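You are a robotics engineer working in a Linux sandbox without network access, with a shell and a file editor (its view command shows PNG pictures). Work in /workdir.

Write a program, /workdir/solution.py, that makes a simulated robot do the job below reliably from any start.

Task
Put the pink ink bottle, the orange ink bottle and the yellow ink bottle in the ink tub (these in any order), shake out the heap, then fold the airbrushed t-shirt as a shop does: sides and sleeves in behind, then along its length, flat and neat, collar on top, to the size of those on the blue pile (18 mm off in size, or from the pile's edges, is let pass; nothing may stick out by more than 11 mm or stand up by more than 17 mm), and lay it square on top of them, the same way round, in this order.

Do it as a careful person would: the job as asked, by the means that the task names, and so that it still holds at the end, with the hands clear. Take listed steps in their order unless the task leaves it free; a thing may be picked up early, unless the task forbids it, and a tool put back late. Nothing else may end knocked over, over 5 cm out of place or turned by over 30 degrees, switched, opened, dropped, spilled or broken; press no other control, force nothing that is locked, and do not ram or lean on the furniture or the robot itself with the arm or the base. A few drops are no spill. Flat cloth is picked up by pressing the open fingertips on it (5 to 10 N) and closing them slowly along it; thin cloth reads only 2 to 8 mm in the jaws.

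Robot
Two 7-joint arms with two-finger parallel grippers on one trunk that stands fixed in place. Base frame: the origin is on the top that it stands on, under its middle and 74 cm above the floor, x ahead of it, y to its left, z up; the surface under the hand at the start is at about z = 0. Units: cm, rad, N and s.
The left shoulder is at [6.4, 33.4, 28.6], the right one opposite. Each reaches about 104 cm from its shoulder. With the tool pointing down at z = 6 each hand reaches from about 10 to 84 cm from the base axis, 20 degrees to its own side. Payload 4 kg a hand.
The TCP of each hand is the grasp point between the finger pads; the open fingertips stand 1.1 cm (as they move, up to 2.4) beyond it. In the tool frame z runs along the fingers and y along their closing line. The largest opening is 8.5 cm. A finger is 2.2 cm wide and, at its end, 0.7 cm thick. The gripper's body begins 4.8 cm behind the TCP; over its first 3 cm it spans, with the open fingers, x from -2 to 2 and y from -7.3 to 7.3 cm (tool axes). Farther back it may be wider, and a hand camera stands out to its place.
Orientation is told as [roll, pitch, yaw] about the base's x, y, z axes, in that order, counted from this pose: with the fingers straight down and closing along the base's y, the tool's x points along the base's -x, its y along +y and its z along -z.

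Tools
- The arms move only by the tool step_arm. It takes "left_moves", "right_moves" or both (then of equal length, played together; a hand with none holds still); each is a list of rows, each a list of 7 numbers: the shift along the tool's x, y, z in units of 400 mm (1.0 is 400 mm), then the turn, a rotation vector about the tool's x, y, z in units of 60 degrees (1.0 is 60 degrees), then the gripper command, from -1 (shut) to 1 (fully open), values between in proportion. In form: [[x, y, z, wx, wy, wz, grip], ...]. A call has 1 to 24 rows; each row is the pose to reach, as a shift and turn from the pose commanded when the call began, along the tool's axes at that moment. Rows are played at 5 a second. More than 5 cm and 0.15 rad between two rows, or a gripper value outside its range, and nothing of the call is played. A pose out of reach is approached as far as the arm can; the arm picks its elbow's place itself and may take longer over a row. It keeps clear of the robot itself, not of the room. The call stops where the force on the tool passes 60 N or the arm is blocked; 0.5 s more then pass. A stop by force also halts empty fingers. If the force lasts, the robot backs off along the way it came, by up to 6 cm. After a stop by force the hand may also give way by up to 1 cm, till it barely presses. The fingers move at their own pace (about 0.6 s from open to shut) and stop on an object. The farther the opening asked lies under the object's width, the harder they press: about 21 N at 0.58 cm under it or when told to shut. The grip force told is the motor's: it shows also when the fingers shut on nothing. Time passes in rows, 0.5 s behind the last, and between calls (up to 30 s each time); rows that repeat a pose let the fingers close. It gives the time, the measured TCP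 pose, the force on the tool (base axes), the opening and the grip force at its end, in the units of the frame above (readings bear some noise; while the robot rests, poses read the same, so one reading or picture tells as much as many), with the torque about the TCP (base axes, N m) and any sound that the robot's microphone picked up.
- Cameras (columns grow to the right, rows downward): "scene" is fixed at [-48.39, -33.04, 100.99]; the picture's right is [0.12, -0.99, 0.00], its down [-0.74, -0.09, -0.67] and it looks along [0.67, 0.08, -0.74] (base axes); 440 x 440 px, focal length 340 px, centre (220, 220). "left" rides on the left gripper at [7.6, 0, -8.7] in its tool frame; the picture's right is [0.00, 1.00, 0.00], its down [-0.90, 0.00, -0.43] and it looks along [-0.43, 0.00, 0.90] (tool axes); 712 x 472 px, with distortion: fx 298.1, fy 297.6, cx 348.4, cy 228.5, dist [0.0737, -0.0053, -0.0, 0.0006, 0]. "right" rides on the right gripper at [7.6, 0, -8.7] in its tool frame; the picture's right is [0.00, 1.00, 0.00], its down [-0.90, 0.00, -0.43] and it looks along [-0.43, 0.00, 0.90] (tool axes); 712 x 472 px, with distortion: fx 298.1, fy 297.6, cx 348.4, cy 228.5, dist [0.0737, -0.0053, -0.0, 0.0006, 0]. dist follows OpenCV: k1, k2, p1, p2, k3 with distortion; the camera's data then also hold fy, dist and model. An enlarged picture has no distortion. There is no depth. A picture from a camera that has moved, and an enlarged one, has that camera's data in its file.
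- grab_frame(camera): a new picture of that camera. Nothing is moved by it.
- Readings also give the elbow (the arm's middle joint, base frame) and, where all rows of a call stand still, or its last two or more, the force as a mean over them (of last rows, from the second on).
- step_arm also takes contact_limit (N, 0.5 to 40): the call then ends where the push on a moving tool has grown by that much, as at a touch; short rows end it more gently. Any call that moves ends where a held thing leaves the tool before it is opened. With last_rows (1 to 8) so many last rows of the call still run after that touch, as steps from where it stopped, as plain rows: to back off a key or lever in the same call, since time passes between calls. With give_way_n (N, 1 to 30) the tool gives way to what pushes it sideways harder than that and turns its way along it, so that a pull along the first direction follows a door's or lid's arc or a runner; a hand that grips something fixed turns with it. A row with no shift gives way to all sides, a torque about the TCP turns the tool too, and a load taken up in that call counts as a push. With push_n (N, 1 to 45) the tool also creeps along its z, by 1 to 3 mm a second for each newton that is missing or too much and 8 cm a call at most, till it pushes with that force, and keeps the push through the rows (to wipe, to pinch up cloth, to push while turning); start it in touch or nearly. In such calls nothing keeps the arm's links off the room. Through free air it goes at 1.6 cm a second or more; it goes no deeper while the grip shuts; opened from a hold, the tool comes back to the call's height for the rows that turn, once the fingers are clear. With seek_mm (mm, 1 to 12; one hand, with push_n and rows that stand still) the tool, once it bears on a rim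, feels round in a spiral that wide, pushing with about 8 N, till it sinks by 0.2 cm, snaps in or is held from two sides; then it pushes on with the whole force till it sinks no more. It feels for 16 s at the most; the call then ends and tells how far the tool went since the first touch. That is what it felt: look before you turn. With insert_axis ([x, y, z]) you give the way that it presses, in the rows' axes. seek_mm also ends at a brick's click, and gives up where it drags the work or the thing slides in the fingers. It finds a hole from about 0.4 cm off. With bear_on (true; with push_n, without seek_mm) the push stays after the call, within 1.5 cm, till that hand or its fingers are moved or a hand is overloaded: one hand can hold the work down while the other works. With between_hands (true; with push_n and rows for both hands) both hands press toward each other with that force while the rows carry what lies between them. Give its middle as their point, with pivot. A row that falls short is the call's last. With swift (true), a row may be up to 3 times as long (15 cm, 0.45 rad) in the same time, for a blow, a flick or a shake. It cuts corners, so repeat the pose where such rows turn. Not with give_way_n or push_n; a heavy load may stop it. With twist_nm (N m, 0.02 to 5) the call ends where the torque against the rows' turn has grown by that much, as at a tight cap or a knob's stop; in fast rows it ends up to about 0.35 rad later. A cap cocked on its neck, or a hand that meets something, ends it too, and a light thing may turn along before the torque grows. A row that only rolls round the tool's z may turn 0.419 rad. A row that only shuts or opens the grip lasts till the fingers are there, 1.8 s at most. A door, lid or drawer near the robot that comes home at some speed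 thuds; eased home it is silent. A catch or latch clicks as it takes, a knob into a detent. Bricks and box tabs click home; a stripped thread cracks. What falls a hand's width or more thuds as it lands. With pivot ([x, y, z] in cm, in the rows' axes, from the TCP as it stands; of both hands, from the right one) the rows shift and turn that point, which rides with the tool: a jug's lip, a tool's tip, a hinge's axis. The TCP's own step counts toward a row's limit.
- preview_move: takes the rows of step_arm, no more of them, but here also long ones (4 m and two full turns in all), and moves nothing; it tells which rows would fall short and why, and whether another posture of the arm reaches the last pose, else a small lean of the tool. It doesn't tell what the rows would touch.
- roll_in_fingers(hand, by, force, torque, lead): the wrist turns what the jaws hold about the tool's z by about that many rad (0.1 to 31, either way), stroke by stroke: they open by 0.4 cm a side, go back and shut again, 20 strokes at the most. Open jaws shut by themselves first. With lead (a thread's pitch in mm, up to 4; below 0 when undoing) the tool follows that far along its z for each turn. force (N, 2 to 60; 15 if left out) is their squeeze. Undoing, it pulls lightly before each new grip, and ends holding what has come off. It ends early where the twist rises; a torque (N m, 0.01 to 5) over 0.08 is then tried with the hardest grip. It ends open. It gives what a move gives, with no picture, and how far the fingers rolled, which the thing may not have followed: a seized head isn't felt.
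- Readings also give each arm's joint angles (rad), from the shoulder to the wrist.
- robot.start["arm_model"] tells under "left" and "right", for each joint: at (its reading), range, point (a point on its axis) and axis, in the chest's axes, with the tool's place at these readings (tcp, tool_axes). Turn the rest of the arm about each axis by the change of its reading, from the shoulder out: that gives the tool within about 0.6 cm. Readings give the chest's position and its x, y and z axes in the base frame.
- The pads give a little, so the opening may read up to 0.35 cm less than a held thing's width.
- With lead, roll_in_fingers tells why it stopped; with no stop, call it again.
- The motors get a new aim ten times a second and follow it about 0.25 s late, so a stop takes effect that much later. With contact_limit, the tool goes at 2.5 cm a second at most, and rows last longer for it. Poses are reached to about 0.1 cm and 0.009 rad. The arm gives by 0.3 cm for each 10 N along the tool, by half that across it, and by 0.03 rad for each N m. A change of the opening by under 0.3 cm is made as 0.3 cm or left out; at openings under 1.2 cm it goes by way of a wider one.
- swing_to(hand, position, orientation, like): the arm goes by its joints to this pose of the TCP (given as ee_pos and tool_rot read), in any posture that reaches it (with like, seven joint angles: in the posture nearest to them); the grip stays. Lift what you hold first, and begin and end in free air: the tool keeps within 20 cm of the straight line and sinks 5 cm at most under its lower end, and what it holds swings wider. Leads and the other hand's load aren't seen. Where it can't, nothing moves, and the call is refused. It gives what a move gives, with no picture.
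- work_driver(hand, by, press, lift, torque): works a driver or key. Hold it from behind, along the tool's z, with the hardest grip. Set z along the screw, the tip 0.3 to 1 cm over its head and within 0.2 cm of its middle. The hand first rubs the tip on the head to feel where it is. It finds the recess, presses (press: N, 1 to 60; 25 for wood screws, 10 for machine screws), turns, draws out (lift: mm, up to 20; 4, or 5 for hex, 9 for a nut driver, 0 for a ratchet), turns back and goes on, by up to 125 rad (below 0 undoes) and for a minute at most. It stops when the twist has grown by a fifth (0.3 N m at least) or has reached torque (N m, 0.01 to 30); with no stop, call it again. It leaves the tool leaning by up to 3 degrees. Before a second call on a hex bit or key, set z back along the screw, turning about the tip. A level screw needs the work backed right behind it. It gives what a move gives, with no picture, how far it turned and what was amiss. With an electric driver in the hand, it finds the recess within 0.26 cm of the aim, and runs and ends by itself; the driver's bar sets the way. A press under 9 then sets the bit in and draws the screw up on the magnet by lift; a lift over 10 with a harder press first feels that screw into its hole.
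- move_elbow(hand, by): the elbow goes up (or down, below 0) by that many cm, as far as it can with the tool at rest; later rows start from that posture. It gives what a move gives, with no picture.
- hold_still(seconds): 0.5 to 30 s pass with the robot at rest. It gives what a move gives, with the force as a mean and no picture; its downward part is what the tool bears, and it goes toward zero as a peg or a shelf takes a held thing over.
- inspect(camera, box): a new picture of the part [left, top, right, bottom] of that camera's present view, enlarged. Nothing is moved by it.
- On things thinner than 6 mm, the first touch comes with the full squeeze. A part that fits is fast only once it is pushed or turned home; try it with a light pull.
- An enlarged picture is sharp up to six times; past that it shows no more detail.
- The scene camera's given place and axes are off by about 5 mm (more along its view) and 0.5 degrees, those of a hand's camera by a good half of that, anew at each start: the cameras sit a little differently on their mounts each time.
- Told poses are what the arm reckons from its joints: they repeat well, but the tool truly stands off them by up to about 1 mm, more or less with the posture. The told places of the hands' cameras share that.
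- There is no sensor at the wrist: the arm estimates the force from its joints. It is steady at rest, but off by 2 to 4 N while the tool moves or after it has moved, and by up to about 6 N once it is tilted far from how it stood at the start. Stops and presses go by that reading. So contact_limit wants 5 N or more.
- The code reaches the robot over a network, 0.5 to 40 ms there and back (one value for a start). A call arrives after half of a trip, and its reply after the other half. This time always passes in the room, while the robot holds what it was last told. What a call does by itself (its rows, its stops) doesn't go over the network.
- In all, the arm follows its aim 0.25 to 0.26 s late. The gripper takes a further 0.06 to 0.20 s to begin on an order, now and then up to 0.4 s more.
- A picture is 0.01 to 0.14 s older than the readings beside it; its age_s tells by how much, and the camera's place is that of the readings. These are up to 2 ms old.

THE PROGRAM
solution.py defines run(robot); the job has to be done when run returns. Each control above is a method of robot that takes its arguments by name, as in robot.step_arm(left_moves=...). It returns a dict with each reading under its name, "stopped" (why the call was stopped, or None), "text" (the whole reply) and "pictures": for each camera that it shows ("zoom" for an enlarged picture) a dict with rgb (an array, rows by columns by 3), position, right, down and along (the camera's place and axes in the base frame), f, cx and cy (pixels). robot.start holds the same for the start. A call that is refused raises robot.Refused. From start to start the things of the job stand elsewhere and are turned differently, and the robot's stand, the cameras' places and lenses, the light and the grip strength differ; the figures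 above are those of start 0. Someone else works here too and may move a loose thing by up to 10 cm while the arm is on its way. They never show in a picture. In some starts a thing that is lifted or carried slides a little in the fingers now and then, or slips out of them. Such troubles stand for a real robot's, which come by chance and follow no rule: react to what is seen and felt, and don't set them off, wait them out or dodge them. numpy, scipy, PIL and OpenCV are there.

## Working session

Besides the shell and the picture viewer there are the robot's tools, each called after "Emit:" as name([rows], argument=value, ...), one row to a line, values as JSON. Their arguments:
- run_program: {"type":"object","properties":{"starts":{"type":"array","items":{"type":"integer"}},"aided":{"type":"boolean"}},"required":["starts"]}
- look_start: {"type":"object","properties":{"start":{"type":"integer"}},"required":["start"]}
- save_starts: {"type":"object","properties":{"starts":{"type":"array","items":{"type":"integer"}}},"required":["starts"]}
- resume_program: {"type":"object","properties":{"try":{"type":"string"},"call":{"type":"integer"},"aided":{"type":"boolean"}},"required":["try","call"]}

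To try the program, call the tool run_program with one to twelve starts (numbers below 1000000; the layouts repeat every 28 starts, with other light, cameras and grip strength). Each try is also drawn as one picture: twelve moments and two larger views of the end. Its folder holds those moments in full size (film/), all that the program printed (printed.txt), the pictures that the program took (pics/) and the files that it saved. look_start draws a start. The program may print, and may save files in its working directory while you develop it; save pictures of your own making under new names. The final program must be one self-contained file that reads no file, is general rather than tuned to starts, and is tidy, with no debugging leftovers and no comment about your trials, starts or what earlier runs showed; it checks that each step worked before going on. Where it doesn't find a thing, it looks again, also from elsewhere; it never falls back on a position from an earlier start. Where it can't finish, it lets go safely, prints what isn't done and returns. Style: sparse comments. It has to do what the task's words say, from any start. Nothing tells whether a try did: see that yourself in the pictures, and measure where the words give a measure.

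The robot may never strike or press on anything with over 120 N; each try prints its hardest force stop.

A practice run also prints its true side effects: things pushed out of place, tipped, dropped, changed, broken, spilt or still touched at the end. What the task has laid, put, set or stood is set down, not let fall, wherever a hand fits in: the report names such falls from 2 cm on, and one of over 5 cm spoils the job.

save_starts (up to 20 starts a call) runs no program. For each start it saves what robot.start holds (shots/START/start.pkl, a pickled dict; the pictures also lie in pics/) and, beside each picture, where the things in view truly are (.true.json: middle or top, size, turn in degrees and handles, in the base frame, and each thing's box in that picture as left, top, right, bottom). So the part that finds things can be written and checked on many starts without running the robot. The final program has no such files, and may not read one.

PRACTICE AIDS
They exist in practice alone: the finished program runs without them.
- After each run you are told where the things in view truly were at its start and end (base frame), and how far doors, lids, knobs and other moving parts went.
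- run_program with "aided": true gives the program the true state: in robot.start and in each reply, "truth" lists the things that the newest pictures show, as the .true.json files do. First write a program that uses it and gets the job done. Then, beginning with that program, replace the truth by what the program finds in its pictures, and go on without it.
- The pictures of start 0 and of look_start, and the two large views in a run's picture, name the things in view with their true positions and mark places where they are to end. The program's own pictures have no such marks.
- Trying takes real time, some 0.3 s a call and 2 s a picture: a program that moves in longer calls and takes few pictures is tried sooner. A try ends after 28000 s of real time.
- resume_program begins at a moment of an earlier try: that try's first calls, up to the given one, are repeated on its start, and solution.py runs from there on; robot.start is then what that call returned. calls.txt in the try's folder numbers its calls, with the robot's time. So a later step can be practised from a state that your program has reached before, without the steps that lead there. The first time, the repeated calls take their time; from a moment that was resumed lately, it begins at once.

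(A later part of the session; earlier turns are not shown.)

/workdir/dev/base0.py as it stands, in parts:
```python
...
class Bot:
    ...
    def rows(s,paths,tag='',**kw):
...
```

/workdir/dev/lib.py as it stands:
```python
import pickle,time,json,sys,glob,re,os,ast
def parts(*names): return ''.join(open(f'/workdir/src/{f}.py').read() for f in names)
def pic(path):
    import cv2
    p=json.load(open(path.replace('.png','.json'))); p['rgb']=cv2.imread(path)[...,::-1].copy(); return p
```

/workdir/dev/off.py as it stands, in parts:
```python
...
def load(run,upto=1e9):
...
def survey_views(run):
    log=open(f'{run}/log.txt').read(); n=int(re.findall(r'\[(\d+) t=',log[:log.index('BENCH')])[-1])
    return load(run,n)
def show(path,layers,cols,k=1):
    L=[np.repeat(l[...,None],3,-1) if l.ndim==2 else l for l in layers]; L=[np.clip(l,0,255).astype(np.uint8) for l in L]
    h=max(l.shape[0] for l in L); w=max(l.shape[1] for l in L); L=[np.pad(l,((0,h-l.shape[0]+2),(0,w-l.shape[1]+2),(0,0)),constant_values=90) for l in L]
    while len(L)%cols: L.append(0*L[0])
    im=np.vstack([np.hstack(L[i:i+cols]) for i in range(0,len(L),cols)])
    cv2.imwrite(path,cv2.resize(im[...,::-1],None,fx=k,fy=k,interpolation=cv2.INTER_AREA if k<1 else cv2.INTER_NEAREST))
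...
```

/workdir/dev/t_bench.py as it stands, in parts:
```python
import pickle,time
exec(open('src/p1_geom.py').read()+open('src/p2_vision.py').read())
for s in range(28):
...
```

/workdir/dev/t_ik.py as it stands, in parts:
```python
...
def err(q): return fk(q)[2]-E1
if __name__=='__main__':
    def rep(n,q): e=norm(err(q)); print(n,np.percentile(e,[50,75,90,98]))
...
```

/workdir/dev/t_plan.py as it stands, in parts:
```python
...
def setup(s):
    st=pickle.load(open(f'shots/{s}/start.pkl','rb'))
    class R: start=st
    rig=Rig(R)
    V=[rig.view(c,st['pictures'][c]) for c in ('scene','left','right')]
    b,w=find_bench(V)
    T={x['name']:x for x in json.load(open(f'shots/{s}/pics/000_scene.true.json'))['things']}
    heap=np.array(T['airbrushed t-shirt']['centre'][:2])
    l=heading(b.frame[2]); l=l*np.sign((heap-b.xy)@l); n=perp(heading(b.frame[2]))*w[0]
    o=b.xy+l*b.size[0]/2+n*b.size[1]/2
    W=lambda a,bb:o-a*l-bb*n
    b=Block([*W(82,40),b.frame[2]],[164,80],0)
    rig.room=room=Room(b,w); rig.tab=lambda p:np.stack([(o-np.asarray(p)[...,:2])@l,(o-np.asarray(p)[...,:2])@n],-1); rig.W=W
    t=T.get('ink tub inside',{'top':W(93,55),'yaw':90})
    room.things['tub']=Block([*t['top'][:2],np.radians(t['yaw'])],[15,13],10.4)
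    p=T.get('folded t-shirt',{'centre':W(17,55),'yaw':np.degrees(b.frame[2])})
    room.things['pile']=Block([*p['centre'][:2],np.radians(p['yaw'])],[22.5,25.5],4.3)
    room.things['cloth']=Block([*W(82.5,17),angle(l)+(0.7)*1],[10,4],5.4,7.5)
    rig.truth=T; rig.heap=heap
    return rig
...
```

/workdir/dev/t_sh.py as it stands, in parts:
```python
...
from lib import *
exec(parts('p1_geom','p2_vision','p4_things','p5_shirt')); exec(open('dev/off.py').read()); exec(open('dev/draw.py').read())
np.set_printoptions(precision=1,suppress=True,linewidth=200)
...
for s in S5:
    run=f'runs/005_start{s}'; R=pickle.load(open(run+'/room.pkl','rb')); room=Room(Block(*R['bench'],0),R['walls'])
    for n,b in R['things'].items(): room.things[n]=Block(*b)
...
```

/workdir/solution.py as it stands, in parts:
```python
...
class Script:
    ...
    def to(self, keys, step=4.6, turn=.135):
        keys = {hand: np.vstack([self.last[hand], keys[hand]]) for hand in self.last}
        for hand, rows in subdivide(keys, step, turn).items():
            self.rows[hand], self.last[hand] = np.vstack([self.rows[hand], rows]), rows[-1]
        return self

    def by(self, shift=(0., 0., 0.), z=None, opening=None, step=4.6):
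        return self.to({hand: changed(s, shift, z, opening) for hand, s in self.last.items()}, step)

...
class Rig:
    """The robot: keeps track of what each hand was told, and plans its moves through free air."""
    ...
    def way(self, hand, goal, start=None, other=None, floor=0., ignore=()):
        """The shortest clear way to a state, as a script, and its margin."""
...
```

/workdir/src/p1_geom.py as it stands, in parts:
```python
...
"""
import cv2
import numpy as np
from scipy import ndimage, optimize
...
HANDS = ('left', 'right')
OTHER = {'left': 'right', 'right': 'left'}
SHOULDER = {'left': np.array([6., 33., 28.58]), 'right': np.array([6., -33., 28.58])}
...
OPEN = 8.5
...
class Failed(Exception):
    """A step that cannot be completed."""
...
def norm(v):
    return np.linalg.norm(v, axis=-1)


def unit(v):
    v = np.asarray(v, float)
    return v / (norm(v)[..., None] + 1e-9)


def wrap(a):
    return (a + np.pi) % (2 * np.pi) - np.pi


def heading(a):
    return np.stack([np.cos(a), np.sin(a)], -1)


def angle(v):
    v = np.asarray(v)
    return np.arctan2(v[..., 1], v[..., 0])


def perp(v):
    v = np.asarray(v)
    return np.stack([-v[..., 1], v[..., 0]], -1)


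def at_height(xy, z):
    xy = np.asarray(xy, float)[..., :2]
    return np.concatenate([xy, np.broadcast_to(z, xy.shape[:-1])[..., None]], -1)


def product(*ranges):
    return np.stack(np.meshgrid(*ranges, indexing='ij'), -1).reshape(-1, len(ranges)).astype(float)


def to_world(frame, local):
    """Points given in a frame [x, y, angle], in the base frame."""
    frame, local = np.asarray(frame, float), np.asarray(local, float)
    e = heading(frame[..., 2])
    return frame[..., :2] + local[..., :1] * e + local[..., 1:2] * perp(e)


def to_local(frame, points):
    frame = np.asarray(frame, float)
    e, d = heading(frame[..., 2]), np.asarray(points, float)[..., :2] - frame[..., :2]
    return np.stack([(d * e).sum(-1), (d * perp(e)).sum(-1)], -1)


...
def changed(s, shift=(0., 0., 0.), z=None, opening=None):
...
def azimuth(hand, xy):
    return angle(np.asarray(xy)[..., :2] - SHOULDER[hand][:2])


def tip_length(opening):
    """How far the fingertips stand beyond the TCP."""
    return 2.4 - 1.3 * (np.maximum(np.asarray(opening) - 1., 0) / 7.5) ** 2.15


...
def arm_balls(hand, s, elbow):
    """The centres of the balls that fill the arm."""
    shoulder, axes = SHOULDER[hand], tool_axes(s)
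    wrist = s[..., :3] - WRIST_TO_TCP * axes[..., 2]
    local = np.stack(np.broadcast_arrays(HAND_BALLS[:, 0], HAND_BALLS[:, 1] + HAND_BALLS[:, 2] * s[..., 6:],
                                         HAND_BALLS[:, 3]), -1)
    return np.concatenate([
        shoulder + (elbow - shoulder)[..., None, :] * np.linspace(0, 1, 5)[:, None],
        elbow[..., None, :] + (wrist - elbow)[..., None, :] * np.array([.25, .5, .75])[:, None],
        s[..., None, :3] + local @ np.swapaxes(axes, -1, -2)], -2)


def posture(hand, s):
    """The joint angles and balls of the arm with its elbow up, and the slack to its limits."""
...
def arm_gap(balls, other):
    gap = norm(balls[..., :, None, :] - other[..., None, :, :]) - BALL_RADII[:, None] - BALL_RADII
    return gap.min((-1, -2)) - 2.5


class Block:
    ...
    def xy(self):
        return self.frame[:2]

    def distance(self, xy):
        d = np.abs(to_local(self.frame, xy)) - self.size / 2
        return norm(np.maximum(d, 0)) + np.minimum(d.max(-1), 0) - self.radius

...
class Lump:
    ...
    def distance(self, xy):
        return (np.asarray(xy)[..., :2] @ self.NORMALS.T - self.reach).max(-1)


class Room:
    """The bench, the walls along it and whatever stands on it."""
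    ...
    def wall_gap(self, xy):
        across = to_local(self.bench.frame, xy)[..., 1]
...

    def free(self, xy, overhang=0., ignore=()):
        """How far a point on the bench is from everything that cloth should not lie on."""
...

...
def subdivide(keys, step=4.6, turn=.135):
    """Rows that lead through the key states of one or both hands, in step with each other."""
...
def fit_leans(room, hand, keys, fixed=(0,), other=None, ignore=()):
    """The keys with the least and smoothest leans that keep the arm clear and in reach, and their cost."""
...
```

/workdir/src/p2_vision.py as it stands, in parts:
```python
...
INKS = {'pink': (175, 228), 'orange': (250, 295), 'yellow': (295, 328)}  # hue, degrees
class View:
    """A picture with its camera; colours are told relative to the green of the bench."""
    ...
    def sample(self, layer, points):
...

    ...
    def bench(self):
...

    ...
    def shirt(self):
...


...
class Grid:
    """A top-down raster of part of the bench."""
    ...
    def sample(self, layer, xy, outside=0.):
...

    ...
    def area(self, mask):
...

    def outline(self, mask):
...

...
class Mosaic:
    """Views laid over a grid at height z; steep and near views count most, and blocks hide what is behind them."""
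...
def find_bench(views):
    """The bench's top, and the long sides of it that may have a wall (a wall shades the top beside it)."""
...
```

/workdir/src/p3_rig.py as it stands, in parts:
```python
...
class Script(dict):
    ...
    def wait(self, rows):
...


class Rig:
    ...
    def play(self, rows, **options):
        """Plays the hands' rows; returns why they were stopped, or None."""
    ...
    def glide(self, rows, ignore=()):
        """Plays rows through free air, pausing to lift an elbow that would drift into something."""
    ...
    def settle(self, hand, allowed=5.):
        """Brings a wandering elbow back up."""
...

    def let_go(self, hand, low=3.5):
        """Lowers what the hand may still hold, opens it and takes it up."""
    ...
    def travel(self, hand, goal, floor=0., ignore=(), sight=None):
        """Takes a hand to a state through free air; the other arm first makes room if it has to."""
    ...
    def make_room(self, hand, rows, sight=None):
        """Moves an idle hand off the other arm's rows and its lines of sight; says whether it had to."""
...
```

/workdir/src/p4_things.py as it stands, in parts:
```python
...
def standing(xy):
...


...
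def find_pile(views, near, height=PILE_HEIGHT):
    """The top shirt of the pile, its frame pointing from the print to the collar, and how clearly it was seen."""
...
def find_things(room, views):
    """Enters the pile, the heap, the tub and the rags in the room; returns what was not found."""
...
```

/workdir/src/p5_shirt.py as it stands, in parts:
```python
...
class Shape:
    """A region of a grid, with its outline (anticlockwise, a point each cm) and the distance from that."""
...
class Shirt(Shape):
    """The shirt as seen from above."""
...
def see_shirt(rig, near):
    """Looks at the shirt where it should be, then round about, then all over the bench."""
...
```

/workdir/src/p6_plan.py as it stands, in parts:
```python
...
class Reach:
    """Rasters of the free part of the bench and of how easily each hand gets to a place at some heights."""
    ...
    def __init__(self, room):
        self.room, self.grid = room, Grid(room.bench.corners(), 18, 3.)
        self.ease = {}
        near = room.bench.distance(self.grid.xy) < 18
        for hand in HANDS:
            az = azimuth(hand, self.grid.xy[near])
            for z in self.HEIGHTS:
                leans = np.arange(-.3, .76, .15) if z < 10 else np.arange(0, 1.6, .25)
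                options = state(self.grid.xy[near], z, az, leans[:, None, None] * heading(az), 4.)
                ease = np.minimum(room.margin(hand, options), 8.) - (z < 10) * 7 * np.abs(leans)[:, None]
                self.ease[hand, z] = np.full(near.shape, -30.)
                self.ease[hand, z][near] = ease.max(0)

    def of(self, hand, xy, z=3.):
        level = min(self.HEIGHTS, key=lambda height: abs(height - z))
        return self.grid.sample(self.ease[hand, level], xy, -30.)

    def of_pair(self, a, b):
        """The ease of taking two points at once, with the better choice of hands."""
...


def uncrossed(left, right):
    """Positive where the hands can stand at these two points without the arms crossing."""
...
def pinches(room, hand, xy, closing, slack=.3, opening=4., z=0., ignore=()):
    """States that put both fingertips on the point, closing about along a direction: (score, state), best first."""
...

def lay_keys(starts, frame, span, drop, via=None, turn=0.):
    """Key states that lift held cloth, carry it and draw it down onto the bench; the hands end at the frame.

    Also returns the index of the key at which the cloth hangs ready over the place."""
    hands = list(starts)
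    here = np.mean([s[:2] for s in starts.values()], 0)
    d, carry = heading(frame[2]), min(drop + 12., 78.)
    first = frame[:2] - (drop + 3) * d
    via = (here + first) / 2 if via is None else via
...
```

View /tmp/t1.png

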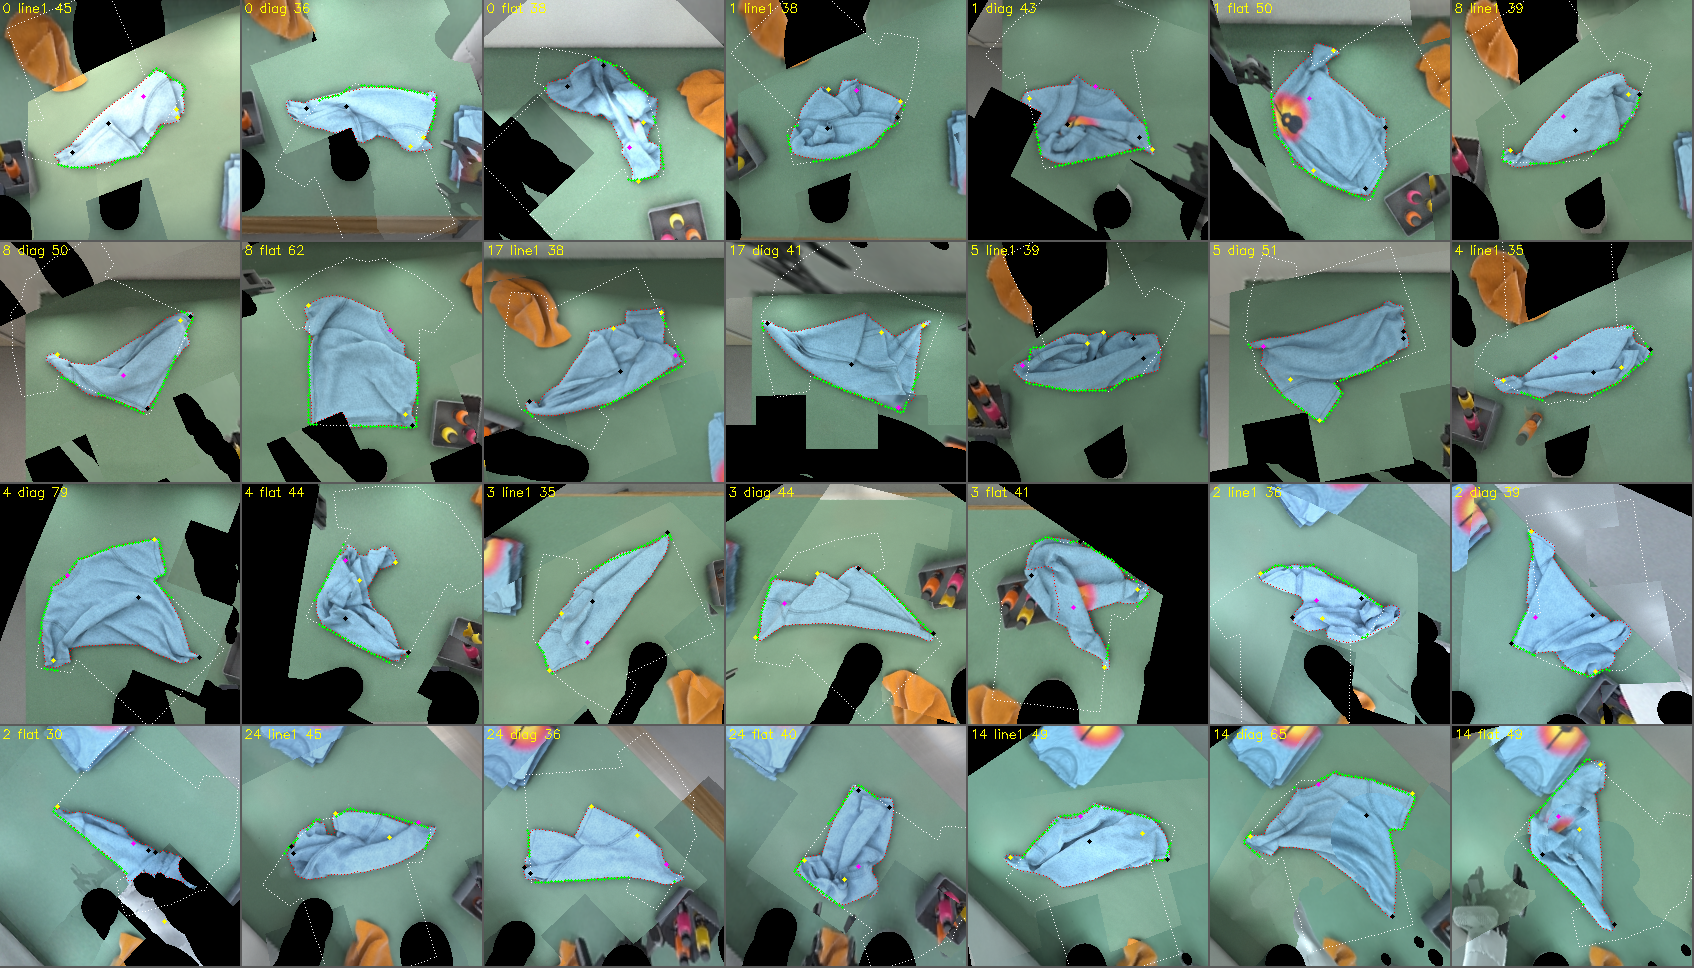

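```bash
cd /workdir; python - <<'EOF'
s=open('src/p6_plan.py').read()
a=s.index('def lay_keys(')
s=s[:a]+'''def grips(room, points, closings, slack, opening, hands=HANDS, z=0., ignore=()):
    """Ways to pinch one point or two: (score, {hand: state}), the hands in the order of the points."""
    def ways(hand, i):
        return pinches(room, hand, points[i], closings[i], slack, opening, z, ignore)

    if len(points) == 1:
        return [(score, {hand: s}) for hand in hands for score, s in ways(hand, 0)]
    found = []
    for first in HANDS:
        if uncrossed(*(points if first == 'left' else points[::-1])) > -6:
            for (one, a), (two, b) in itertools.product(ways(first, 0), ways(OTHER[first], 1)):
                gap = arm_gap(posture(first, a)[1], posture(OTHER[first], b)[1])
                if gap > 0:
                    found.append((.5 * (min(one, two) + (one + two) / 2) + min(gap - 3, 0), {first: a, OTHER[first]: b}))
    return found


def with_leans(room, keys, fixed):
    """The hands' keys with leans that keep them clear of the room and of each other."""
    other = None
    for hand in keys:
        keys[hand] = fit_leans(room, hand, keys[hand], fixed, other)[0]
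        other = posture(hand, keys[hand])[1]
    return keys


def middle(states):
    return np.mean([s[..., :2] for s in states.values()], 0)


def spread_to(states, span):
    """Two hands' states, moved along the line between them to that distance."""
    centre = middle(states)
    return {hand: changed(s, centre + span / 2 * unit(s[:2] - centre) - s[:2]) for hand, s in states.items()}


class Lay:
    """Lifting held cloth, carrying it and drawing it down along a frame's x; the hands end about its origin.

    drop is how far the cloth hangs down, run how far the hands go while they sink, level the height of the place,
    and turn how far the hold is turned on the way (None: as suits the arm)."""

    def __init__(self, starts, frame, turn, drop, run, level=0.):
        self.starts, self.frame, self.turn = starts, frame, turn
        self.drop, self.run, self.level = drop, run, level
        self.carry, self.score, self.widest = None, -np.inf, None

    def carry_keys(self, room, bulge):
        """The keys up to where the cloth hangs ready, and the hanging cloth's gap from the robot and the bench's edge."""
        here, ready = middle(self.starts), to_world(self.frame, [-self.run, 0.])
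        halfway = (here + ready) / 2
        via = halfway + bulge * unit(halfway - np.mean([SHOULDER[hand][:2] for hand in self.starts], 0))
        t = np.array([0, 0, 0, .1, .32, .55, .78, 1])[:, None]
        path, keys = (1 - t) ** 2 * here + 2 * t * (1 - t) * via + t * t * ready, {}
        for hand, start in self.starts.items():
            keys[hand] = k = np.repeat(changed(start, opening=0.)[None], len(t), 0)
            if self.turn is None:
                k[:, :2] = path
                k[:, 3] = azimuth(hand, path) + (1 - .7 * t[:, 0]) * (start[3] - azimuth(hand, start))
            else:
                k[:, :2] = to_world(at_height(path, t[:, 0] * self.turn), start[:2] - here)
                k[:, 3] += t[:, 0] * self.turn
        ends = [k[2:, :2] for k in keys.values()]
        sheet = np.linspace(ends[0], ends[-1], 7)
        sheet = np.linspace(sheet[:, :-1], sheet[:, 1:], 3)
        below = [thing.height for thing in room.things.values() if thing.height < 12 and thing.distance(sheet).min() < 10]
        height = min(self.drop + 2.5 + max(below + [self.level]), 76.)
        for k in keys.values():
            k[1:, 2] = np.maximum(k[0, 2], [k[0, 2] + 6, .5 * height, .92 * height] + [height] * 4)
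        tall = min(room.things[name].distance(sheet).min() for name in (*HANDS, 'mast'))
        return keys, min(tall - 6, room.wall_gap(sheet).min() - 4, 3 - room.bench.distance(sheet).max(), 0) - .4 * len(below)

    def descent_keys(self, room, ready):
        drop = self.drop
        back = np.minimum(self.run, [self.run, .74 * drop + 2, .44 * drop + 2, .14 * drop + 2, 1.5, 0.])
        z = self.level + np.array([drop + 1.5, .8 * drop + 1, .5 * drop + 1, .15 * drop + 2, 3.4, 3.])
        path, keys = to_world(self.frame, product(-back, [0.])), {}
        for hand, s in ready.items():
            keys[hand] = k = np.repeat(s[None], len(z) + 1, 0)
            k[1:, :3] = at_height(path + s[:2] - middle(ready), z)
            if self.turn is None:
                k[:, 3] += azimuth(hand, k) - azimuth(hand, s)
        return with_leans(room, keys, (0,))

    def work_out(self, rig, span=None):
        """Finds the best way, and scores it: 0 if nothing is tight."""
        room, alone = rig.room, len(self.starts) == 1
        for bulge in (0, 16, 32, -16):
            keys, clear = self.carry_keys(room, bulge)
            if clear < -9 or clear - .01 * abs(bulge) < self.score:
                continue
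            keys = with_leans(room, keys, (0, 1))
            margin = rig.margin(subdivide(keys), alone=alone).min()
            score = clear - .01 * abs(bulge) + 1.5 * min(margin - 2, 0)
            if margin > -.3 and score > self.score:
                self.carry, self.score = keys, score
        if self.carry is not None:
            ready = {hand: k[-1] for hand, k in self.carry.items()}
            keys = self.descent_keys(room, spread_to(ready, span) if span else ready)
            margin = rig.margin(subdivide(keys), alone=alone).min()
            self.score += 1.5 * min(margin - 2, 0) - 3 * max(norm(k[-1, 4:6]) for k in keys.values()) if margin > -.3 else -np.inf
            self.rows = subdivide({hand: np.vstack([self.carry[hand], keys[hand]]) for hand in keys})
        return self.score


def places(room, reach, footprint, run):
    """The frames where a footprint (rows x, y, give) fits on the bench, and how well."""
    points = np.column_stack([np.maximum(footprint[:, 0], -run), footprint[:, 1]])
    frames, space = reach.frames, np.full(len(reach.frames), 4.)
    for i in np.argsort(-norm(points)):
        space = np.minimum(space, reach.free(to_world(frames, points[i])) + footprint[i, 2])
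        frames, space = frames[space > -2.5], space[space > -2.5]
    return frames, space + 2 * np.minimum(space - 1, 0)


def plan_lay(rig, reach, holds, drop, footprint, span=0., sides=(1,), later=(), tries=24):
    """Chooses a hold, a place for the cloth and the way there.

    The footprint is given in the lay's frame with the first hand of a hold at +y; side -1 is its mirror image.
    later: what has to be pinched next, each as (points, closing direction, slack, hands) in the same frame."""
    room, options = rig.room, []
    if not holds:
        raise Failed('the shirt is out of reach')
    for side, (run, cost) in itertools.product(sides, ((drop + 3, 0.), (.76 * drop, 3.5))):
        frames, base = places(room, reach, footprint * [1, side, 1], run)
        if not len(frames):
            continue
        for points, _, _, hands in later:
            spots = [to_world(frames, np.multiply(point, [1, side])) for point in points]
            ease = reach.of_pair(*spots) if len(spots) == 2 else np.max([reach.of(hand, spots[0]) for hand in hands], 0)
            base = base + np.minimum(ease, 5) - 5 + np.minimum(ease - 1, 0)
        back = heading(frames[:, 2])
        for hold_score, starts in holds:
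            ends = {hand: to_world(frames, [0, sign * side * span / 2]) for hand, sign in zip(starts, (1, -1))}
            ease = np.min([reach.of(hand, xy - share * run * back, z) for hand, xy in ends.items()
                           for share, z in ((0, 3), (.55, .5 * drop), (1, drop + 6))], 0)
            hanging = np.linspace(*[*ends.values(), *ends.values()][:2], 5) - run * back
            ease = np.minimum(ease, reach.tall(hanging).min(0))
            turn = np.zeros(len(frames))
            if len(starts) == 2:
                ease = np.min([ease] + [uncrossed(ends['left'] - s * back, ends['right'] - s * back) for s in (0, run)], 0)
                turn = (wrap(angle(ends['left'] - ends['right']) - np.pi / 2)
                        - wrap(angle(starts['left'][:2] - starts['right'][:2]) - np.pi / 2))
                for hand in starts:
                    ease = np.minimum(ease, 10 * (2.7 - np.abs(starts[hand][3] + turn - azimuth(hand, ends[hand]))))
            score = hold_score + base - cost + np.minimum(ease, 5) + 2 * np.minimum(ease - 2, 0) - .7 * np.abs(turn)
            score -= .025 * norm(frames[:, :2] - run * back - middle(starts))
            for _ in range(6):
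                i = score.argmax()
                options.append((score[i], side, Lay(starts, frames[i], turn[i] if span else None, drop, run)))
                score[(norm(frames[:, :2] - frames[i, :2]) < 5) & (np.abs(wrap(frames[:, 2] - frames[i, 2])) < .2)] = -1e3
    best = None
    for score, side, lay in sorted(options, key=lambda option: -option[0])[:tries]:
        if score < (best.score + 1 if best else -40):
            break
        for points, closing, slack, hands in later:
            if slack < 1:
                spots = to_world(lay.frame, np.multiply(points, [1, side]))
                ways = grips(room, spots, [lay.frame[2] + side * closing] * 2, slack, 4., hands)
                score += .6 * (max([way[0] for way in ways], default=-40) - 6)
        if score > (best.score if best else -40):
            lay.score = score + lay.work_out(rig, span)
            if lay.score > (best.score if best else -40):
                best = lay
    if best is None:
        raise Failed('no place to lay the shirt')
    return best
'''
s=s.replace('''        self.ease = {}
''','''        self.ease, self.fine = {}, Grid(room.bench.corners(), 18, 1.)
        self.space = room.free(self.fine.xy)
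        posts = [room.things[name].distance(self.fine.xy) for name in (*HANDS, 'mast')]
        self.headroom = np.min(posts + [room.wall_gap(self.fine.xy), 7 - room.bench.distance(self.fine.xy)], 0) - 2
        spots = to_world(room.bench.frame, product(*(np.arange(-half, half, 2.) for half in room.bench.size / 2)))
        spots = spots[room.free(spots) > 1]
        self.frames = np.concatenate([at_height(spots, room.bench.frame[2] + turn) for turn in np.arange(36) * np.pi / 18])
''')
s=s.replace('''    def of(self, hand''','''    def free(self, xy):
        return self.fine.sample(self.space, xy, -20.)

    def tall(self, xy):
        """The room for cloth to hang here."""
        return self.fine.sample(self.headroom, xy, -20.)

    def of(self, hand''')
open('src/p6_plan.py','w').write(s)
s=open('src/p1_geom.py').read()
s=s.replace("import cv2\n","import itertools\n\nimport cv2\n",1)
open('src/p1_geom.py','w').write(s)
EOF
cat > src/p7_cloth.py <<'EOF'

# ---------------------------------------------------------------- handling the shirt

LONGEST_CHORD = 55.
LINE = np.array([[x, side * y, give] for x, y, give in ((2, 3, 0), (-12, 7, 0), (-25, 10, 1), (-38, 11, 1), (-50, 9, 1), (-56, 3, 2))
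                 for side in (-1, 0, 1)], float)
V = dict(opening=4., fold_opening=4., hold='tip', sweep=1.5, direct=False, half='one', press=.25)


def lay_frame(a, b):
    """The frame of a lay that holds these two points of the pattern's left half, in the pattern's frame."""
    return np.array([*(a + b) / 2, angle(a - b) - np.pi / 2])


def footprint_of(frame):
    """The part of the pattern that trails behind such a frame; the far sleeve may lie less freely."""
    points = np.vstack([PATTERN.outline[::6], HALF_SHIRT, HALF_SHIRT * [1, -1], product([10, 25, 40], [-8, 0, 8])])
    local = to_local(frame, points)
    return np.column_stack([np.minimum(local[:, 0], 1.), local[:, 1], np.where(points[:, 1] < -18, 4., 0.)])


class Folder:
    """Shakes the shirt out, folds it and lays it on the pile."""

    def __init__(self, rig):
        self.rig, self.room = rig, rig.room
        heap = self.room.things.pop('heap')
        self.reach = Reach(self.room)
        self.rng = np.random.default_rng()
        self.pile_hand = max(HANDS, key=lambda hand: self.reach.of(hand, self.room.things['pile'].corners()).min())
        self.width = self.room.things['pile'].size[1] + .4
        self.extra_press = 0.
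        self.look(heap.xy + 17 * heading(np.arange(12) * np.pi / 6))

    def look(self, near):
        self.shirt = see_shirt(self.rig, np.asarray(near))
        self.match = self.shirt.match()

    def approach(self, starts):
        """Brings the hands over their pinches."""
        rig = self.rig
        hovers = {hand: changed(s, (0, 0, 9)) for hand, s in starts.items()}
        for hand in [*starts, *starts]:
            if np.abs(rig.aim[hand] - hovers[hand]).max() > .6:
                rig.travel(hand, hovers[hand])
                rig.settle(hand)
        if max(np.abs(rig.aim[hand] - hovers[hand]).max() for hand in starts) > 1:
            raise Failed('the arms are in each other\'s way')

    def still_there(self, hand):
        """Whether the hand's camera shows the shirt as it was last seen."""
        grid = Grid([self.rig.aim[hand][:2]], 8, .4)
        view = self.rig.view(hand)
        view.hiders = np.vstack([view.hiders, [[*changed(self.rig.aim[hand], (0, 0, z))[:3], 3.5] for z in (0, 3)]])
        mosaic = Mosaic(grid, [view], 1., [thing for name, thing in self.room.things.items() if thing.height < 12])
        depth = self.shirt.depth(grid.xy)
        clear = mosaic.seen & (np.abs(depth) > 1.5) & (self.room.bench.distance(grid.xy) < -1)
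        wrong = clear & np.where(depth > 0, mosaic(View.bench) > .5, mosaic(View.shirt_blue) > .7)
        return grid.area(wrong) < 10

    def pinch(self, starts, toward=(0., 0.), feel=False):
        """Presses the fingertips on the cloth and closes them along it; the finger on the side 'toward' stays put."""
        rig, press = self.rig, V['press'] + self.extra_press
        opening = next(iter(starts.values()))[6]
        above = {hand: changed(s, (0, 0, 1.2 if feel else .6)) for hand, s in starts.items()}
        if rig.play(rig.script(*starts).to(above, 3.5)):
            raise Failed('something is in the way of the fingers')
        if feel:
            rig.play(rig.script(*starts).wait(4), push_n=7)
            starts = {hand: changed(s, z=max(s[2], rig.aim[hand][2] - .15)) for hand, s in starts.items()}
        script = rig.script(*starts).to({hand: changed(s, (0, 0, -press)) for hand, s in starts.items()}, .5).wait(1)
        for gap in np.linspace(opening, 0, 8)[1:]:
            shift = (*np.multiply(toward, (opening - gap) / 2), tip_length(gap) - tip_length(opening) - press)
            script.to({hand: changed(s, shift, opening=gap) for hand, s in starts.items()})
        rig.play(script.wait(2))
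        rig.play(rig.script(*starts).by((0, 0, 1.5)))
        if min(rig.width(hand) for hand in starts) < .12:
            self.extra_press = min(self.extra_press + .15, .45)
            raise Failed('the pinch missed')
        self.extra_press = 0.

    def release(self, hands, onward=(0., 0.)):
        """Opens the hands; with a direction, the rear finger stays put and then strokes the crease over."""
        script = self.rig.script(*hands)
        for _ in range(3):
            script.to({hand: changed(s, np.multiply(onward, .75), opening=s[6] + 1.5) for hand, s in script.last.items()})
        script.wait(1).by((*np.multiply(onward, V['sweep']), .3), step=.8)
        self.rig.play(script.by((0, 0, 9)).by(opening=OPEN))

    def stretch(self, lay, span):
        """Draws the hands apart till the cloth between them is taut, to that span at the most."""
        rig = self.rig
        now = {hand: rig.aim[hand] for hand in lay.starts}
        least = norm(np.subtract(*now.values())[:2])
        for width in np.arange(span, least + 1, -2.):
            wide = spread_to(now, width)
            if min(rig.margin(subdivide(keys)).min() for keys in
                   ({hand: [now[hand], wide[hand]] for hand in now}, lay.descent_keys(self.room, wide))) > -.3:
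                if rig.play(rig.script(*now).to(wide, .5), contact_limit=V.get('taut', 5.)):
                    taut = {hand: rig.aim[hand] for hand in now}
                    rig.play(rig.script(*now).to(spread_to(taut, norm(np.subtract(*taut.values())[:2]) - 1.)))
                return

    def shake(self, hands):
        script = self.rig.script(*hands)
        for _ in range(2):
            script.by((0, 0, -9), step=14).wait(1).by((0, 0, 9), step=14).wait(1)
        if self.rig.margin(script, alone=len(hands) == 1).min() > -.3:
            self.rig.play(script, swift=True)

    def clear_way(self, lay):
        """Takes an idle arm out of the way of a lay and of the cloth that hangs in it."""
        if len(lay.starts) == 1:
            (hand, rows), = lay.rows.items()
            cloth = np.concatenate([changed(rows[::3], (0, 0, -share * lay.drop))[:, :3] for share in (.3, .6, .9)])
            self.rig.make_room(OTHER[hand], rows, cloth)
            if self.rig.margin(lay.rows).min() < -.5:
                raise Failed('the arms are in each other\'s way')

    def take(self, lay, feel=False):
        self.approach(lay.starts)
        self.clear_way(lay)
        if not self.still_there(next(iter(lay.starts))):
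            raise Failed('the shirt has been moved')
        self.pinch(lay.starts, feel=feel)

    def lay_down(self, lay, shake=True, span=None, crease=False):
        rig, hands = self.rig, list(lay.starts)
        rig.glide(rig.script(*hands).to({hand: keys[1:] for hand, keys in lay.carry.items()}))
        if span:
            self.stretch(lay, span)
        if shake:
            self.shake(hands)
        self.hanging()
        keys = lay.descent_keys(self.room, {hand: rig.aim[hand] for hand in hands})
        rig.glide(rig.script(*hands).to({hand: k[1:] for hand, k in keys.items()}))
        self.release(hands, heading(lay.frame[2]) * crease)

    def hanging(self):
        pass

    def plan_line(self, holds, drop=58.):
        return plan_lay(self.rig, self.reach, holds, drop, LINE * [drop / 58, 1, 1], later=[([[0, 0], [8 - drop, 0]], 0, 2, HANDS)])

    def recover(self):
        """After a mishap: lays down what is still held, frees the hands and finds the shirt again."""
        rig = self.rig
        holding = [hand for hand in HANDS if rig.aim[hand][6] < 1 and rig.width(hand) > .12]
        near = [self.shirt.outline[::6]] + [rig.aim[hand][:2] + 15 * heading(np.arange(6)) for hand in HANDS if rig.aim[hand][6] < 1]
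        for hand in HANDS:
            if hand not in holding and rig.aim[hand][6] < OPEN:
                rig.let_go(hand)
        if len(holding) == 1 and rig.aim[holding[0]][2] > 12:
            try:
                lay = self.plan_line([(0., {holding[0]: rig.aim[holding[0]]})])
                self.clear_way(lay)
                self.lay_down(lay, shake=False)
                near, holding = [to_world(lay.frame, LINE[:, :2])], []
            except Failed:
                pass
        if len(holding) == 2:
            rig.play(rig.script(*HANDS).by(z=min(rig.aim['left'][2], rig.aim['right'][2], 12.)))
        for hand in holding:
            rig.let_go(hand)
        self.look(np.vstack(near))

    # ---- shaking out

    def corner_holds(self, tips, inset=2.):
        points = [point + inset * inward for point, inward, _ in tips]
        if min(self.room.free(point) for point in points) < .5:
            return []
        return grips(self.room, points, [angle(inward) + np.pi / 2 for _, inward, _ in tips], .8, V['opening'])

    def line_lay(self, tips, thin_tries):
        """Hangs the shirt from one corner, if possible a single layer, and draws it out in a line."""
        tried = 0
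        for i, tip in enumerate(tips):
            try:
                lay = self.plan_line(self.corner_holds([tip]), 58. if self.shirt.area > 400 else 52.)
            except Failed:
                continue
            self.take(lay, feel=True)
            (hand,), tried = lay.starts, tried + 1
            self.note('thin?', tip[0], self.rig.width(hand))
            if self.rig.width(hand) > .55 and tried < thin_tries and i < len(tips) - 1:
                self.release([hand])
                continue
            self.lay_down(lay)
            self.look(to_world(lay.frame, LINE[:, :2] * 1.1))
            return [lay.frame[:2]]
        raise Failed('no corner of the shirt can be taken')

    def plan_chord(self, tips):
        slack = norm(tips[0][0] - tips[1][0]) - 3
        span = min(slack + 6, LONGEST_CHORD)
        drop, half = 38. if span > 48 else 46., span / 2 + 2
        footprint = np.array([[x, side * y, give] for x, y, give in ((1, half, 0), (1, half / 2, 0), (-.3 * drop, .8 * half, 1), (-.6 * drop, 17, 1), (-.9 * drop, 9, 3))
                              for side in (-1, 0, 1)])
        later = [([[0, side * half], [-32, -side * 6]], 0, 2, HANDS) for side in (-1, 1)]
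        lay = plan_lay(self.rig, self.reach, self.corner_holds(tips), drop, footprint, span, (1, -1), later)
        return lay, footprint, min(slack + 16, LONGEST_CHORD)

    def plan_side(self, side):
        """A lay by the hem corner and the sleeve of a side that the pattern has told, ending print up."""
        match, corners = self.match, self.shirt.tips()
        face_up = match.print_seen > 6
        tips = []
        for point, within in ((HEM_CORNER, 9.), (SLEEVE_TIP, 3.5)):
            place = to_world(match.frame, point * [1, side])
            tips.append(min(corners, key=lambda tip: norm(tip[0] - place) + 15 * tip[2]))
            if norm(tips[-1][0] - place) > within:
                tips[-1] = None
        a, b = HEM_CORNER + [1.4, -1.4], SLEEVE_TIP + [-.2, -2.]
        if (tips[1] is None or V['hold'] == 'shoulder' and face_up) and match.near(SHOULDER_SEAM * [1, side], 5) > .5:
            b = SHOULDER_SEAM + [-2., -1.]
            tips[1] = to_world(match.frame, SHOULDER_SEAM * [1, side]), heading(match.frame[2] - side * 2.68), .5
        if tips[0] is None or tips[1] is None:
            raise Failed('that side does not show')
        frame = lay_frame(a, b)
        footprint = footprint_of(frame)
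        later = [(to_local(frame, self.fold_line(1)), np.pi / 2 - frame[2], .25, HANDS)]
        lay = plan_lay(self.rig, self.reach, self.corner_holds(tips), -footprint[:, 0].min(), footprint, norm(a - b),
                       (side if face_up else -side,), later)
        lay.score += 4 * sum(match.near(point * [1, side], 6) for point in (HEM_CORNER, SLEEVE_TIP))
        return lay, footprint, norm(a - b) + .5

    def two_hand_lay(self, plans):
        """Carries out the best of the lays that can be planned; returns where the hands let go."""
        options = []
        for plan, argument in plans:
            try:
                options.append(plan(argument))
            except Failed as trouble:
                self.note('unplanned', plan.__name__, trouble)
        if not options:
            return None
        lay, footprint, span = max(options, key=lambda option: option[0].score)
        self.note('lay', plans[0][0].__name__, lay.score, lay.frame, lay.run, lay.drop, span, lay.starts)
        self.take(lay, feel=self.shirt.area < 1300)
        self.lay_down(lay, span=span)
        ends = [self.rig.aim[hand][:2].copy() for hand in lay.starts]
        self.look(to_world(lay.frame, np.vstack([footprint[:, :2], footprint[:, :2] * [1, -1]]) * 1.05 + [2, 0]))
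        return ends

    def is_open(self):
        return self.match.score > 85 and self.match.print_seen > 140 and self.shirt.area > .8 * PATTERN.area

    def unfold_step(self, held, history):
        """One more lay toward the open shirt; held is where the hands last let go. Returns its kind and the new held."""
        tips = self.shirt.tips()
        near = [min(tips, key=lambda tip: norm(tip[0] - end) + 15 * tip[2]) for end in held]
        if self.match.score > 55 and history[-3:] != ['side'] * 3:
            ends = self.two_hand_lay([(self.plan_side, side) for side in (1, -1)])
            if ends:
                return 'side', ends
        if len(held) == 2 and self.shirt.area > 650 and history[-3:] != ['chord'] * 3:
            across = perp(unit(held[0] - held[1]))
            apex = max(tips, key=lambda tip: abs((tip[0] - held[0]) @ across) - 20 * tip[2])
            if abs((apex[0] - held[0]) @ across) > 16:
                ends = self.two_hand_lay([(self.plan_chord, [tip, apex]) for tip in near if norm(tip[0] - apex[0]) > 24])
                if ends:
                    return 'chord', ends
        if len(held) == 1:
            tips.sort(key=lambda tip: 25 * tip[2] - norm(tip[0] - held[0]))
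            if norm(tips[0][0] - near[0][0]) > 43 and (V['direct'] or history[-2:] == ['line'] * 2):
                ends = self.two_hand_lay([(self.plan_chord, [near[0], tips[0]])])
                if ends:
                    return 'chord', ends
        else:
            tips.sort(key=lambda tip: tip[2] + .2 * self.rng.random())
        return 'line', self.line_lay(tips, 3 if self.shirt.area > 400 else 1)

    def shake_out(self):
        held, history = [], []
        while not self.is_open():
            self.tick()
            try:
                kind, held = self.unfold_step(held, history)
                history.append(kind)
                self.note('did', kind)
            except Failed as trouble:
                self.note('trouble', trouble)
                self.recover()
                held = held if 'missed' in str(trouble) else []

    # ---- folding

    def fold_line(self, side):
        y = side * (self.width / 2 + .2)
        return np.array([[2.2, y], [45., y]])

    def fold_holds(self, line):
        """Holds on the two ends of a line, each just inside the shirt's edge."""
        along = unit(line[1] - line[0])
        ends = [self.shirt.edge(point - 5 * way, way, 12) for point, way in zip(line, (-along, along))]
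        if ends[0] is None or ends[1] is None:
            raise Failed('the shirt is out of shape')
        points = [ends[0] + 2. * along, ends[1] - 2.4 * along]
        self.note('fold points', points)
        return grips(self.room, points, [angle(along) + np.pi / 2] * 2, .2, V['fold_opening'])

    def plan_first_fold(self, side):
        line, far = self.fold_line(1), self.fold_line(-1)
        frame = lay_frame(*line)
        footprint = footprint_of(frame)
        later = [(to_local(frame, far), 0., .2, HANDS), (to_local(frame, far + [0, 15]), 0., 2, HANDS),
                 (to_local(frame, [[25., 0.]]), np.pi / 2, .1, [self.pile_hand])]
        holds = self.fold_holds(to_world(self.match.frame, self.fold_line(side)))
        span = norm(np.subtract(*holds[0][1].values())[:2]) if holds else 0.
        lay = plan_lay(self.rig, self.reach, holds, 38., footprint, span, (side,), later)
        lay.score += 8 * sum(self.match.near(point * [1, side], 9) for point in (HEM_CORNER, SHOULDER_SEAM))
        return lay, footprint

    def first_fold(self):
        """Lifts the shirt by one fold line and lays it again, with that side and sleeve under it."""
        options = []
        for side in (1, -1):
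            try:
                options.append(self.plan_first_fold(side))
            except Failed as trouble:
                self.note('unplanned fold', trouble)
        if not options:
            raise Failed('the shirt cannot be folded where it lies')
        lay, footprint = max(options, key=lambda option: option[0].score)
        self.note('fold1', lay.score, lay.frame, lay.run, lay.starts)
        self.take(lay)
        self.lay_down(lay, shake=V.get('shake1', False), span=V.get('span1'), crease=True)
        self.look(to_world(lay.frame, np.vstack([footprint[:, :2], footprint[:, :2] * [1, -1]]) * 1.05 + [3, 0]))
        return 1 if perp(heading(self.match.frame[2])) @ heading(lay.frame[2]) > 0 else -1

    def edge_line(self, side):
        """The straight line y = a x + b, in the pattern's frame, along the shirt's long edge on that side."""
        frame = self.match.frame
        edge = [self.shirt.edge(to_world(frame, [x, 0.]), side * perp(heading(frame[2])), 20) for x in np.arange(3, 45, 1.5)]
        edge = to_local(frame, [point for point in edge if point is not None])
        return np.polyfit(*edge.T, 1), edge

    def second_fold(self, folded):
        """Lifts the other fold line in over the shirt, and tucks its side and sleeve under on the way back."""
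        rig = self.rig
        (slope, offset), _ = self.edge_line(folded)
        line = [[x, slope * x + offset - folded * (self.width + .4)] for x in (2.2, 45.)]
        line = to_world(self.match.frame, line)
        inward = folded * perp(unit(line[1] - line[0]))
        rest = V['fold_opening'] / 2
        path = [(rest, 4), (rest + 1.5, 7), (8, 12.5), (16, 18.5), *V.get('down', [(11.5, 15.5), (7, 10.5), (rest + 1.5, 5)]), (rest + .3, 3.)]
        options = []
        for score, starts in self.fold_holds(line):
            keys = {hand: [s] + [changed(s, step * inward, z, 0.) for step, z in path] for hand, s in starts.items()}
            keys = with_leans(self.room, keys, (0, 1, -1))
            options.append((score + 2 * min(rig.margin(subdivide(keys)).min() - 2, 0), starts, keys))
        if not options:
            raise Failed('the second fold is out of reach')
        score, starts, keys = max(options, key=lambda option: option[0])
        self.note('fold2', score, slope, offset, starts)
        self.approach(starts)
        self.pinch(starts, inward)
        rig.glide(rig.script(*starts).to({hand: k[1:5] for hand, k in keys.items()}, 3.))
        self.hanging()
        rig.glide(rig.script(*starts).to({hand: k[5:] for hand, k in keys.items()}, 2.))
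        self.release(starts, -inward)
        frame = self.match.frame
        self.look(to_world(frame, product([-3, 25, 53], [-14, 14])))
        return frame

    def strip_frame(self, frame):
        """The middle line of the folded strip: the frame at its hem, and its length."""
        self.match.frame = frame
        (slope, offset) = np.mean([self.edge_line(side)[0] for side in (1, -1)], 0)
        frame = np.array([*to_world(frame, [0, offset]), frame[2] + np.arctan(slope)])
        local = to_local(frame, self.shirt.outline)
        inner = local[np.abs(local[:, 1]) < 8]
        hem, collar = np.median(inner[inner[:, 0] < 25, 0]), np.percentile(inner[inner[:, 0] > 25, 0], 85)
        return np.array([*to_world(frame, [hem, 0]), frame[2]]), collar - hem

    def see_pile(self):
        pile = self.room.things['pile']
        for _ in range(2):
            around = at_height(to_world(pile.frame, 15 * product([-1, 0, 1], [-1, 0, 1])), 3.)
            found, match = find_pile([self.rig.look(around, [self.pile_hand])], pile.xy)
            moved, pile = norm(found.xy - pile.xy), found
            if match > .5 and moved < 3:
                self.room.things['pile'] = pile
                return pile
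        raise Failed('the pile is not in sight')

    def plan_move(self, point, drag, frame, level, drop):
        """A one-hand lay of the shirt, held by a crease at the point that leads in the direction drag."""
        options = []
        for score, starts in grips(self.room, [point], [drag], .1, V['fold_opening'], [self.pile_hand]):
            (hand, s), = starts.items()
            turn = azimuth(hand, frame) + wrap(s[3] + frame[2] - drag - azimuth(hand, frame)) - s[3]
            lay = Lay(starts, frame, turn, drop, drop + V.get('run', 3), level)
            lay.score = score + lay.work_out(self.rig) - .5 * abs(turn)
            options.append(lay)
        if not options or max(lay.score for lay in options) < -40:
            raise Failed('the shirt cannot be brought to the pile')
        return max(options, key=lambda lay: lay.score)

    def onto_pile(self, frame):
        """Takes the strip by its middle and draws it down on the pile, the hem half under the collar half."""
        frame, length = self.strip_frame(frame)
        pile = self.see_pile()
        self.note('strip', frame, length, pile.frame, pile.size)
        place = np.array([*to_world(pile.frame, [V['fold_opening'] / 2 - pile.size[0] / 2, 0.]), pile.frame[2] + np.pi])
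        lay = self.plan_move(to_world(frame, [length / 2 - .3, 0.]), frame[2] + np.pi, place, PILE_HEIGHT + .3, length / 2)
        self.note('move', lay.score, lay.frame, lay.turn, lay.starts)
        self.take(lay)
        self.lay_down(lay, shake=False, crease=True)
        around = at_height(to_world(pile.frame, 15 * product([-1, 0, 1], [-1, 0, 1])), 3.)
        return self.rig.look(around, [self.pile_hand])
EOF
cat > dev/t_cl.py <<'EOF'
"""plan feasibility of side lays / folds in all layouts, with a synthetic flat shirt"""
import sys; sys.path.insert(0,'dev')
from lib import *
exec(parts('p1_geom','p2_vision','p3_rig','p4_things','p5_shirt','p6_plan','p7_cloth')); exec(open('dev/off.py').read())
np.set_printoptions(precision=1,suppress=True,linewidth=200)
def setup(s):
    st=pickle.load(open(f'shots/{s}/start.pkl','rb'))
    class R: start=st
    rig=Rig(R); Vs=survey_views(f'runs/005_start{s}'); rig.room=room=Room(*find_bench(Vs)); find_things(room,Vs)
    for i,k in zip(INKS,TUB_SPOTS): room.things[i]=standing(to_world(room.things['tub'].frame,k))
    b=room.bench; heap=room.things['heap'].xy; l=heading(b.frame[2]); l=l*np.sign((heap-b.xy)@l); n=perp(heading(b.frame[2]))*room.walls[0]
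    o=b.xy+l*b.size[0]/2+n*b.size[1]/2
    rig.W=lambda a,bb:o-a*l-bb*n; rig.tab=lambda p:np.stack([(o-np.asarray(p)[...,:2])@l,(o-np.asarray(p)[...,:2])@n],-1); rig.l=l
    Folder.look=lambda s,n:None; Folder.note=lambda s,*a:None
    return rig,Folder(rig)
def fake_shirt(f,frame,up=True,poly=None):
    poly=to_world(frame,PATTERN.outline if poly is None else poly); g=Grid(poly,20,.3)
    m=cv2.fillPoly(np.zeros(g.xy.shape[:2],np.uint8),[np.round((poly-g.origin)/g.cell)[:,::-1].astype(np.int32)],1)>0
    sh=Shirt.__new__(Shirt); Shape.__init__(sh,g,m); sh.samples=g.xy[::7,::7][m[::7,::7]]
    sh.printed=g.xy[norm(g.xy-to_world(frame,PRINT_AT))<(9 if up else 0)]; f.shirt=sh; f.match=sh.match()
def plot(rig,polys,lays=(),text=''):
    g=Grid([[-6,-6],[170,90]],0,.4); W=rig.W(g.xy[...,:1],g.xy[...,1:]); im=np.zeros(W.shape[:2]+(3,),np.uint8); im[rig.room.bench.distance(W)<0]=(60,90,60)
    for t in rig.room.things.values(): im[t.distance(W)<0]=(150,150,150) if t.height>12 else (200,120,40)
    im=im.transpose(1,0,2).copy(); P=lambda p:((rig.tab(p)-g.origin)/g.cell).astype(np.int32)
    for p,c in zip(polys,[(90,90,200),(120,200,255),(255,255,255)]): cv2.polylines(im,[P(p)],True,c)
    for lay in lays:
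        for h,r in lay.rows.items(): cv2.polylines(im,[P(r[:,:2])],False,(255,80,80) if h=='left' else (255,255,0))
    cv2.putText(im,text,(2,12),0,.42,(255,255,255),1); return im
if __name__=='__main__':
  L=[]
  for s in map(int,sys.argv[1:]):
    rig,f=setup(s)
    for flip in (0,1):
      for side in (1,-1):
        ang=angle(rig.l)+np.pi*flip; c=rig.W(50,{0:38,8:38,17:38}.get(s,55))
        frame=np.array([*(c-25*heading(ang)),ang]); fake_shirt(f,frame); t=time.time()
        try:
            lay,fp,span=f.plan_side(side); t1=time.time()-t
            a,b=HEM_CORNER + [1.4, -1.4], SLEEVE_TIP + [-.2, -2.]
            fr=lay_frame(a,b); loc=lambda p:to_world(lay.frame,to_local(fr,p)*[1,side])
            o,e=loc([0,0]),loc([1,0]); f2=np.array([*o,angle(e-o)]); fake_shirt(f,f2)
            res=[]
            for sd in (1,-1):
                try: res.append(f.plan_first_fold(sd)+(sd,))
                except Failed as e: pass
            txt=f'{s} flip{flip} side{side} {lay.score:.0f} run{lay.run:.0f} t{t1:.0f} fold {[round(r[0].score) for r in res]}'
            polys=[to_world(frame,PATTERN.outline),to_world(f2,PATTERN.outline)]
            if res:
                l2,fp,sd=max(res,key=lambda r:r[0].score); q=to_local(lay_frame(*f.fold_line(1)),PATTERN.outline); q[:,0]=np.minimum(q[:,0],0); polys.append(to_world(l2.frame,q*[1,sd]))
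            L.append(plot(rig,polys,[lay],txt))
        except Failed as e: txt=f'{s} flip{flip} side{side} {e}'; L.append(plot(rig,[to_world(frame,PATTERN.outline)],[],txt))
        print(txt,flush=True)
  show(f'/tmp/t_cl{sys.argv[1]}.png',L,4,1)
EOF
(OMP_NUM_THREADS=1 python dev/t_cl.py 0 17 3 20 > /tmp/a.txt 2>&1 & OMP_NUM_THREADS=1 python dev/t_cl.py 2 24 14 > /tmp/b.txt 2>&1; wait); cat /tmp/a.txt /tmp/b.txt
```

```text
0 flip0 side1 the shirt is out of reach
0 flip0 side-1 8 run38 t2 fold [23, 24]
0 flip1 side1 the shirt is out of reach
0 flip1 side-1 6 run38 t3 fold [21]
17 flip0 side1 the shirt is out of reach
17 flip0 side-1 10 run38 t2 fold [25, 27]
17 flip1 side1 the shirt is out of reach
17 flip1 side-1 3 run38 t4 fold [25, 24]
3 flip0 side1 3 run38 t2 fold [21, 22]
3 flip0 side-1 the shirt is out of reach
3 flip1 side1 the shirt is out of reach
3 flip1 side-1 the shirt is out of reach
20 flip0 side1 6 run38 t3 fold [23, 25]
20 flip0 side-1 the shirt is out of reach
20 flip1 side1 the shirt is out of reach
20 flip1 side-1 the shirt is out of reach
2 flip0 side1 4 run38 t1 fold [24]
2 flip0 side-1 5 run38 t1 fold [17]
2 flip1 side1 the shirt is out of reach
2 flip1 side-1 the shirt is out of reach
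24 flip0 side1 7 run38 t1 fold [25]
24 flip0 side-1 12 run38 t1 fold [22, 23]
24 flip1 side1 the shirt is out of reach
24 flip1 side-1 11 run38 t1 fold [21, 26]
14 flip0 side1 17 run38 t1 fold [28, 27]
14 flip0 side-1 16 run38 t1 fold [26, 27]
14 flip1 side1 6 run38 t2 fold [26, 28]
14 flip1 side-1 14 run38 t1 fold [27, 28]
```

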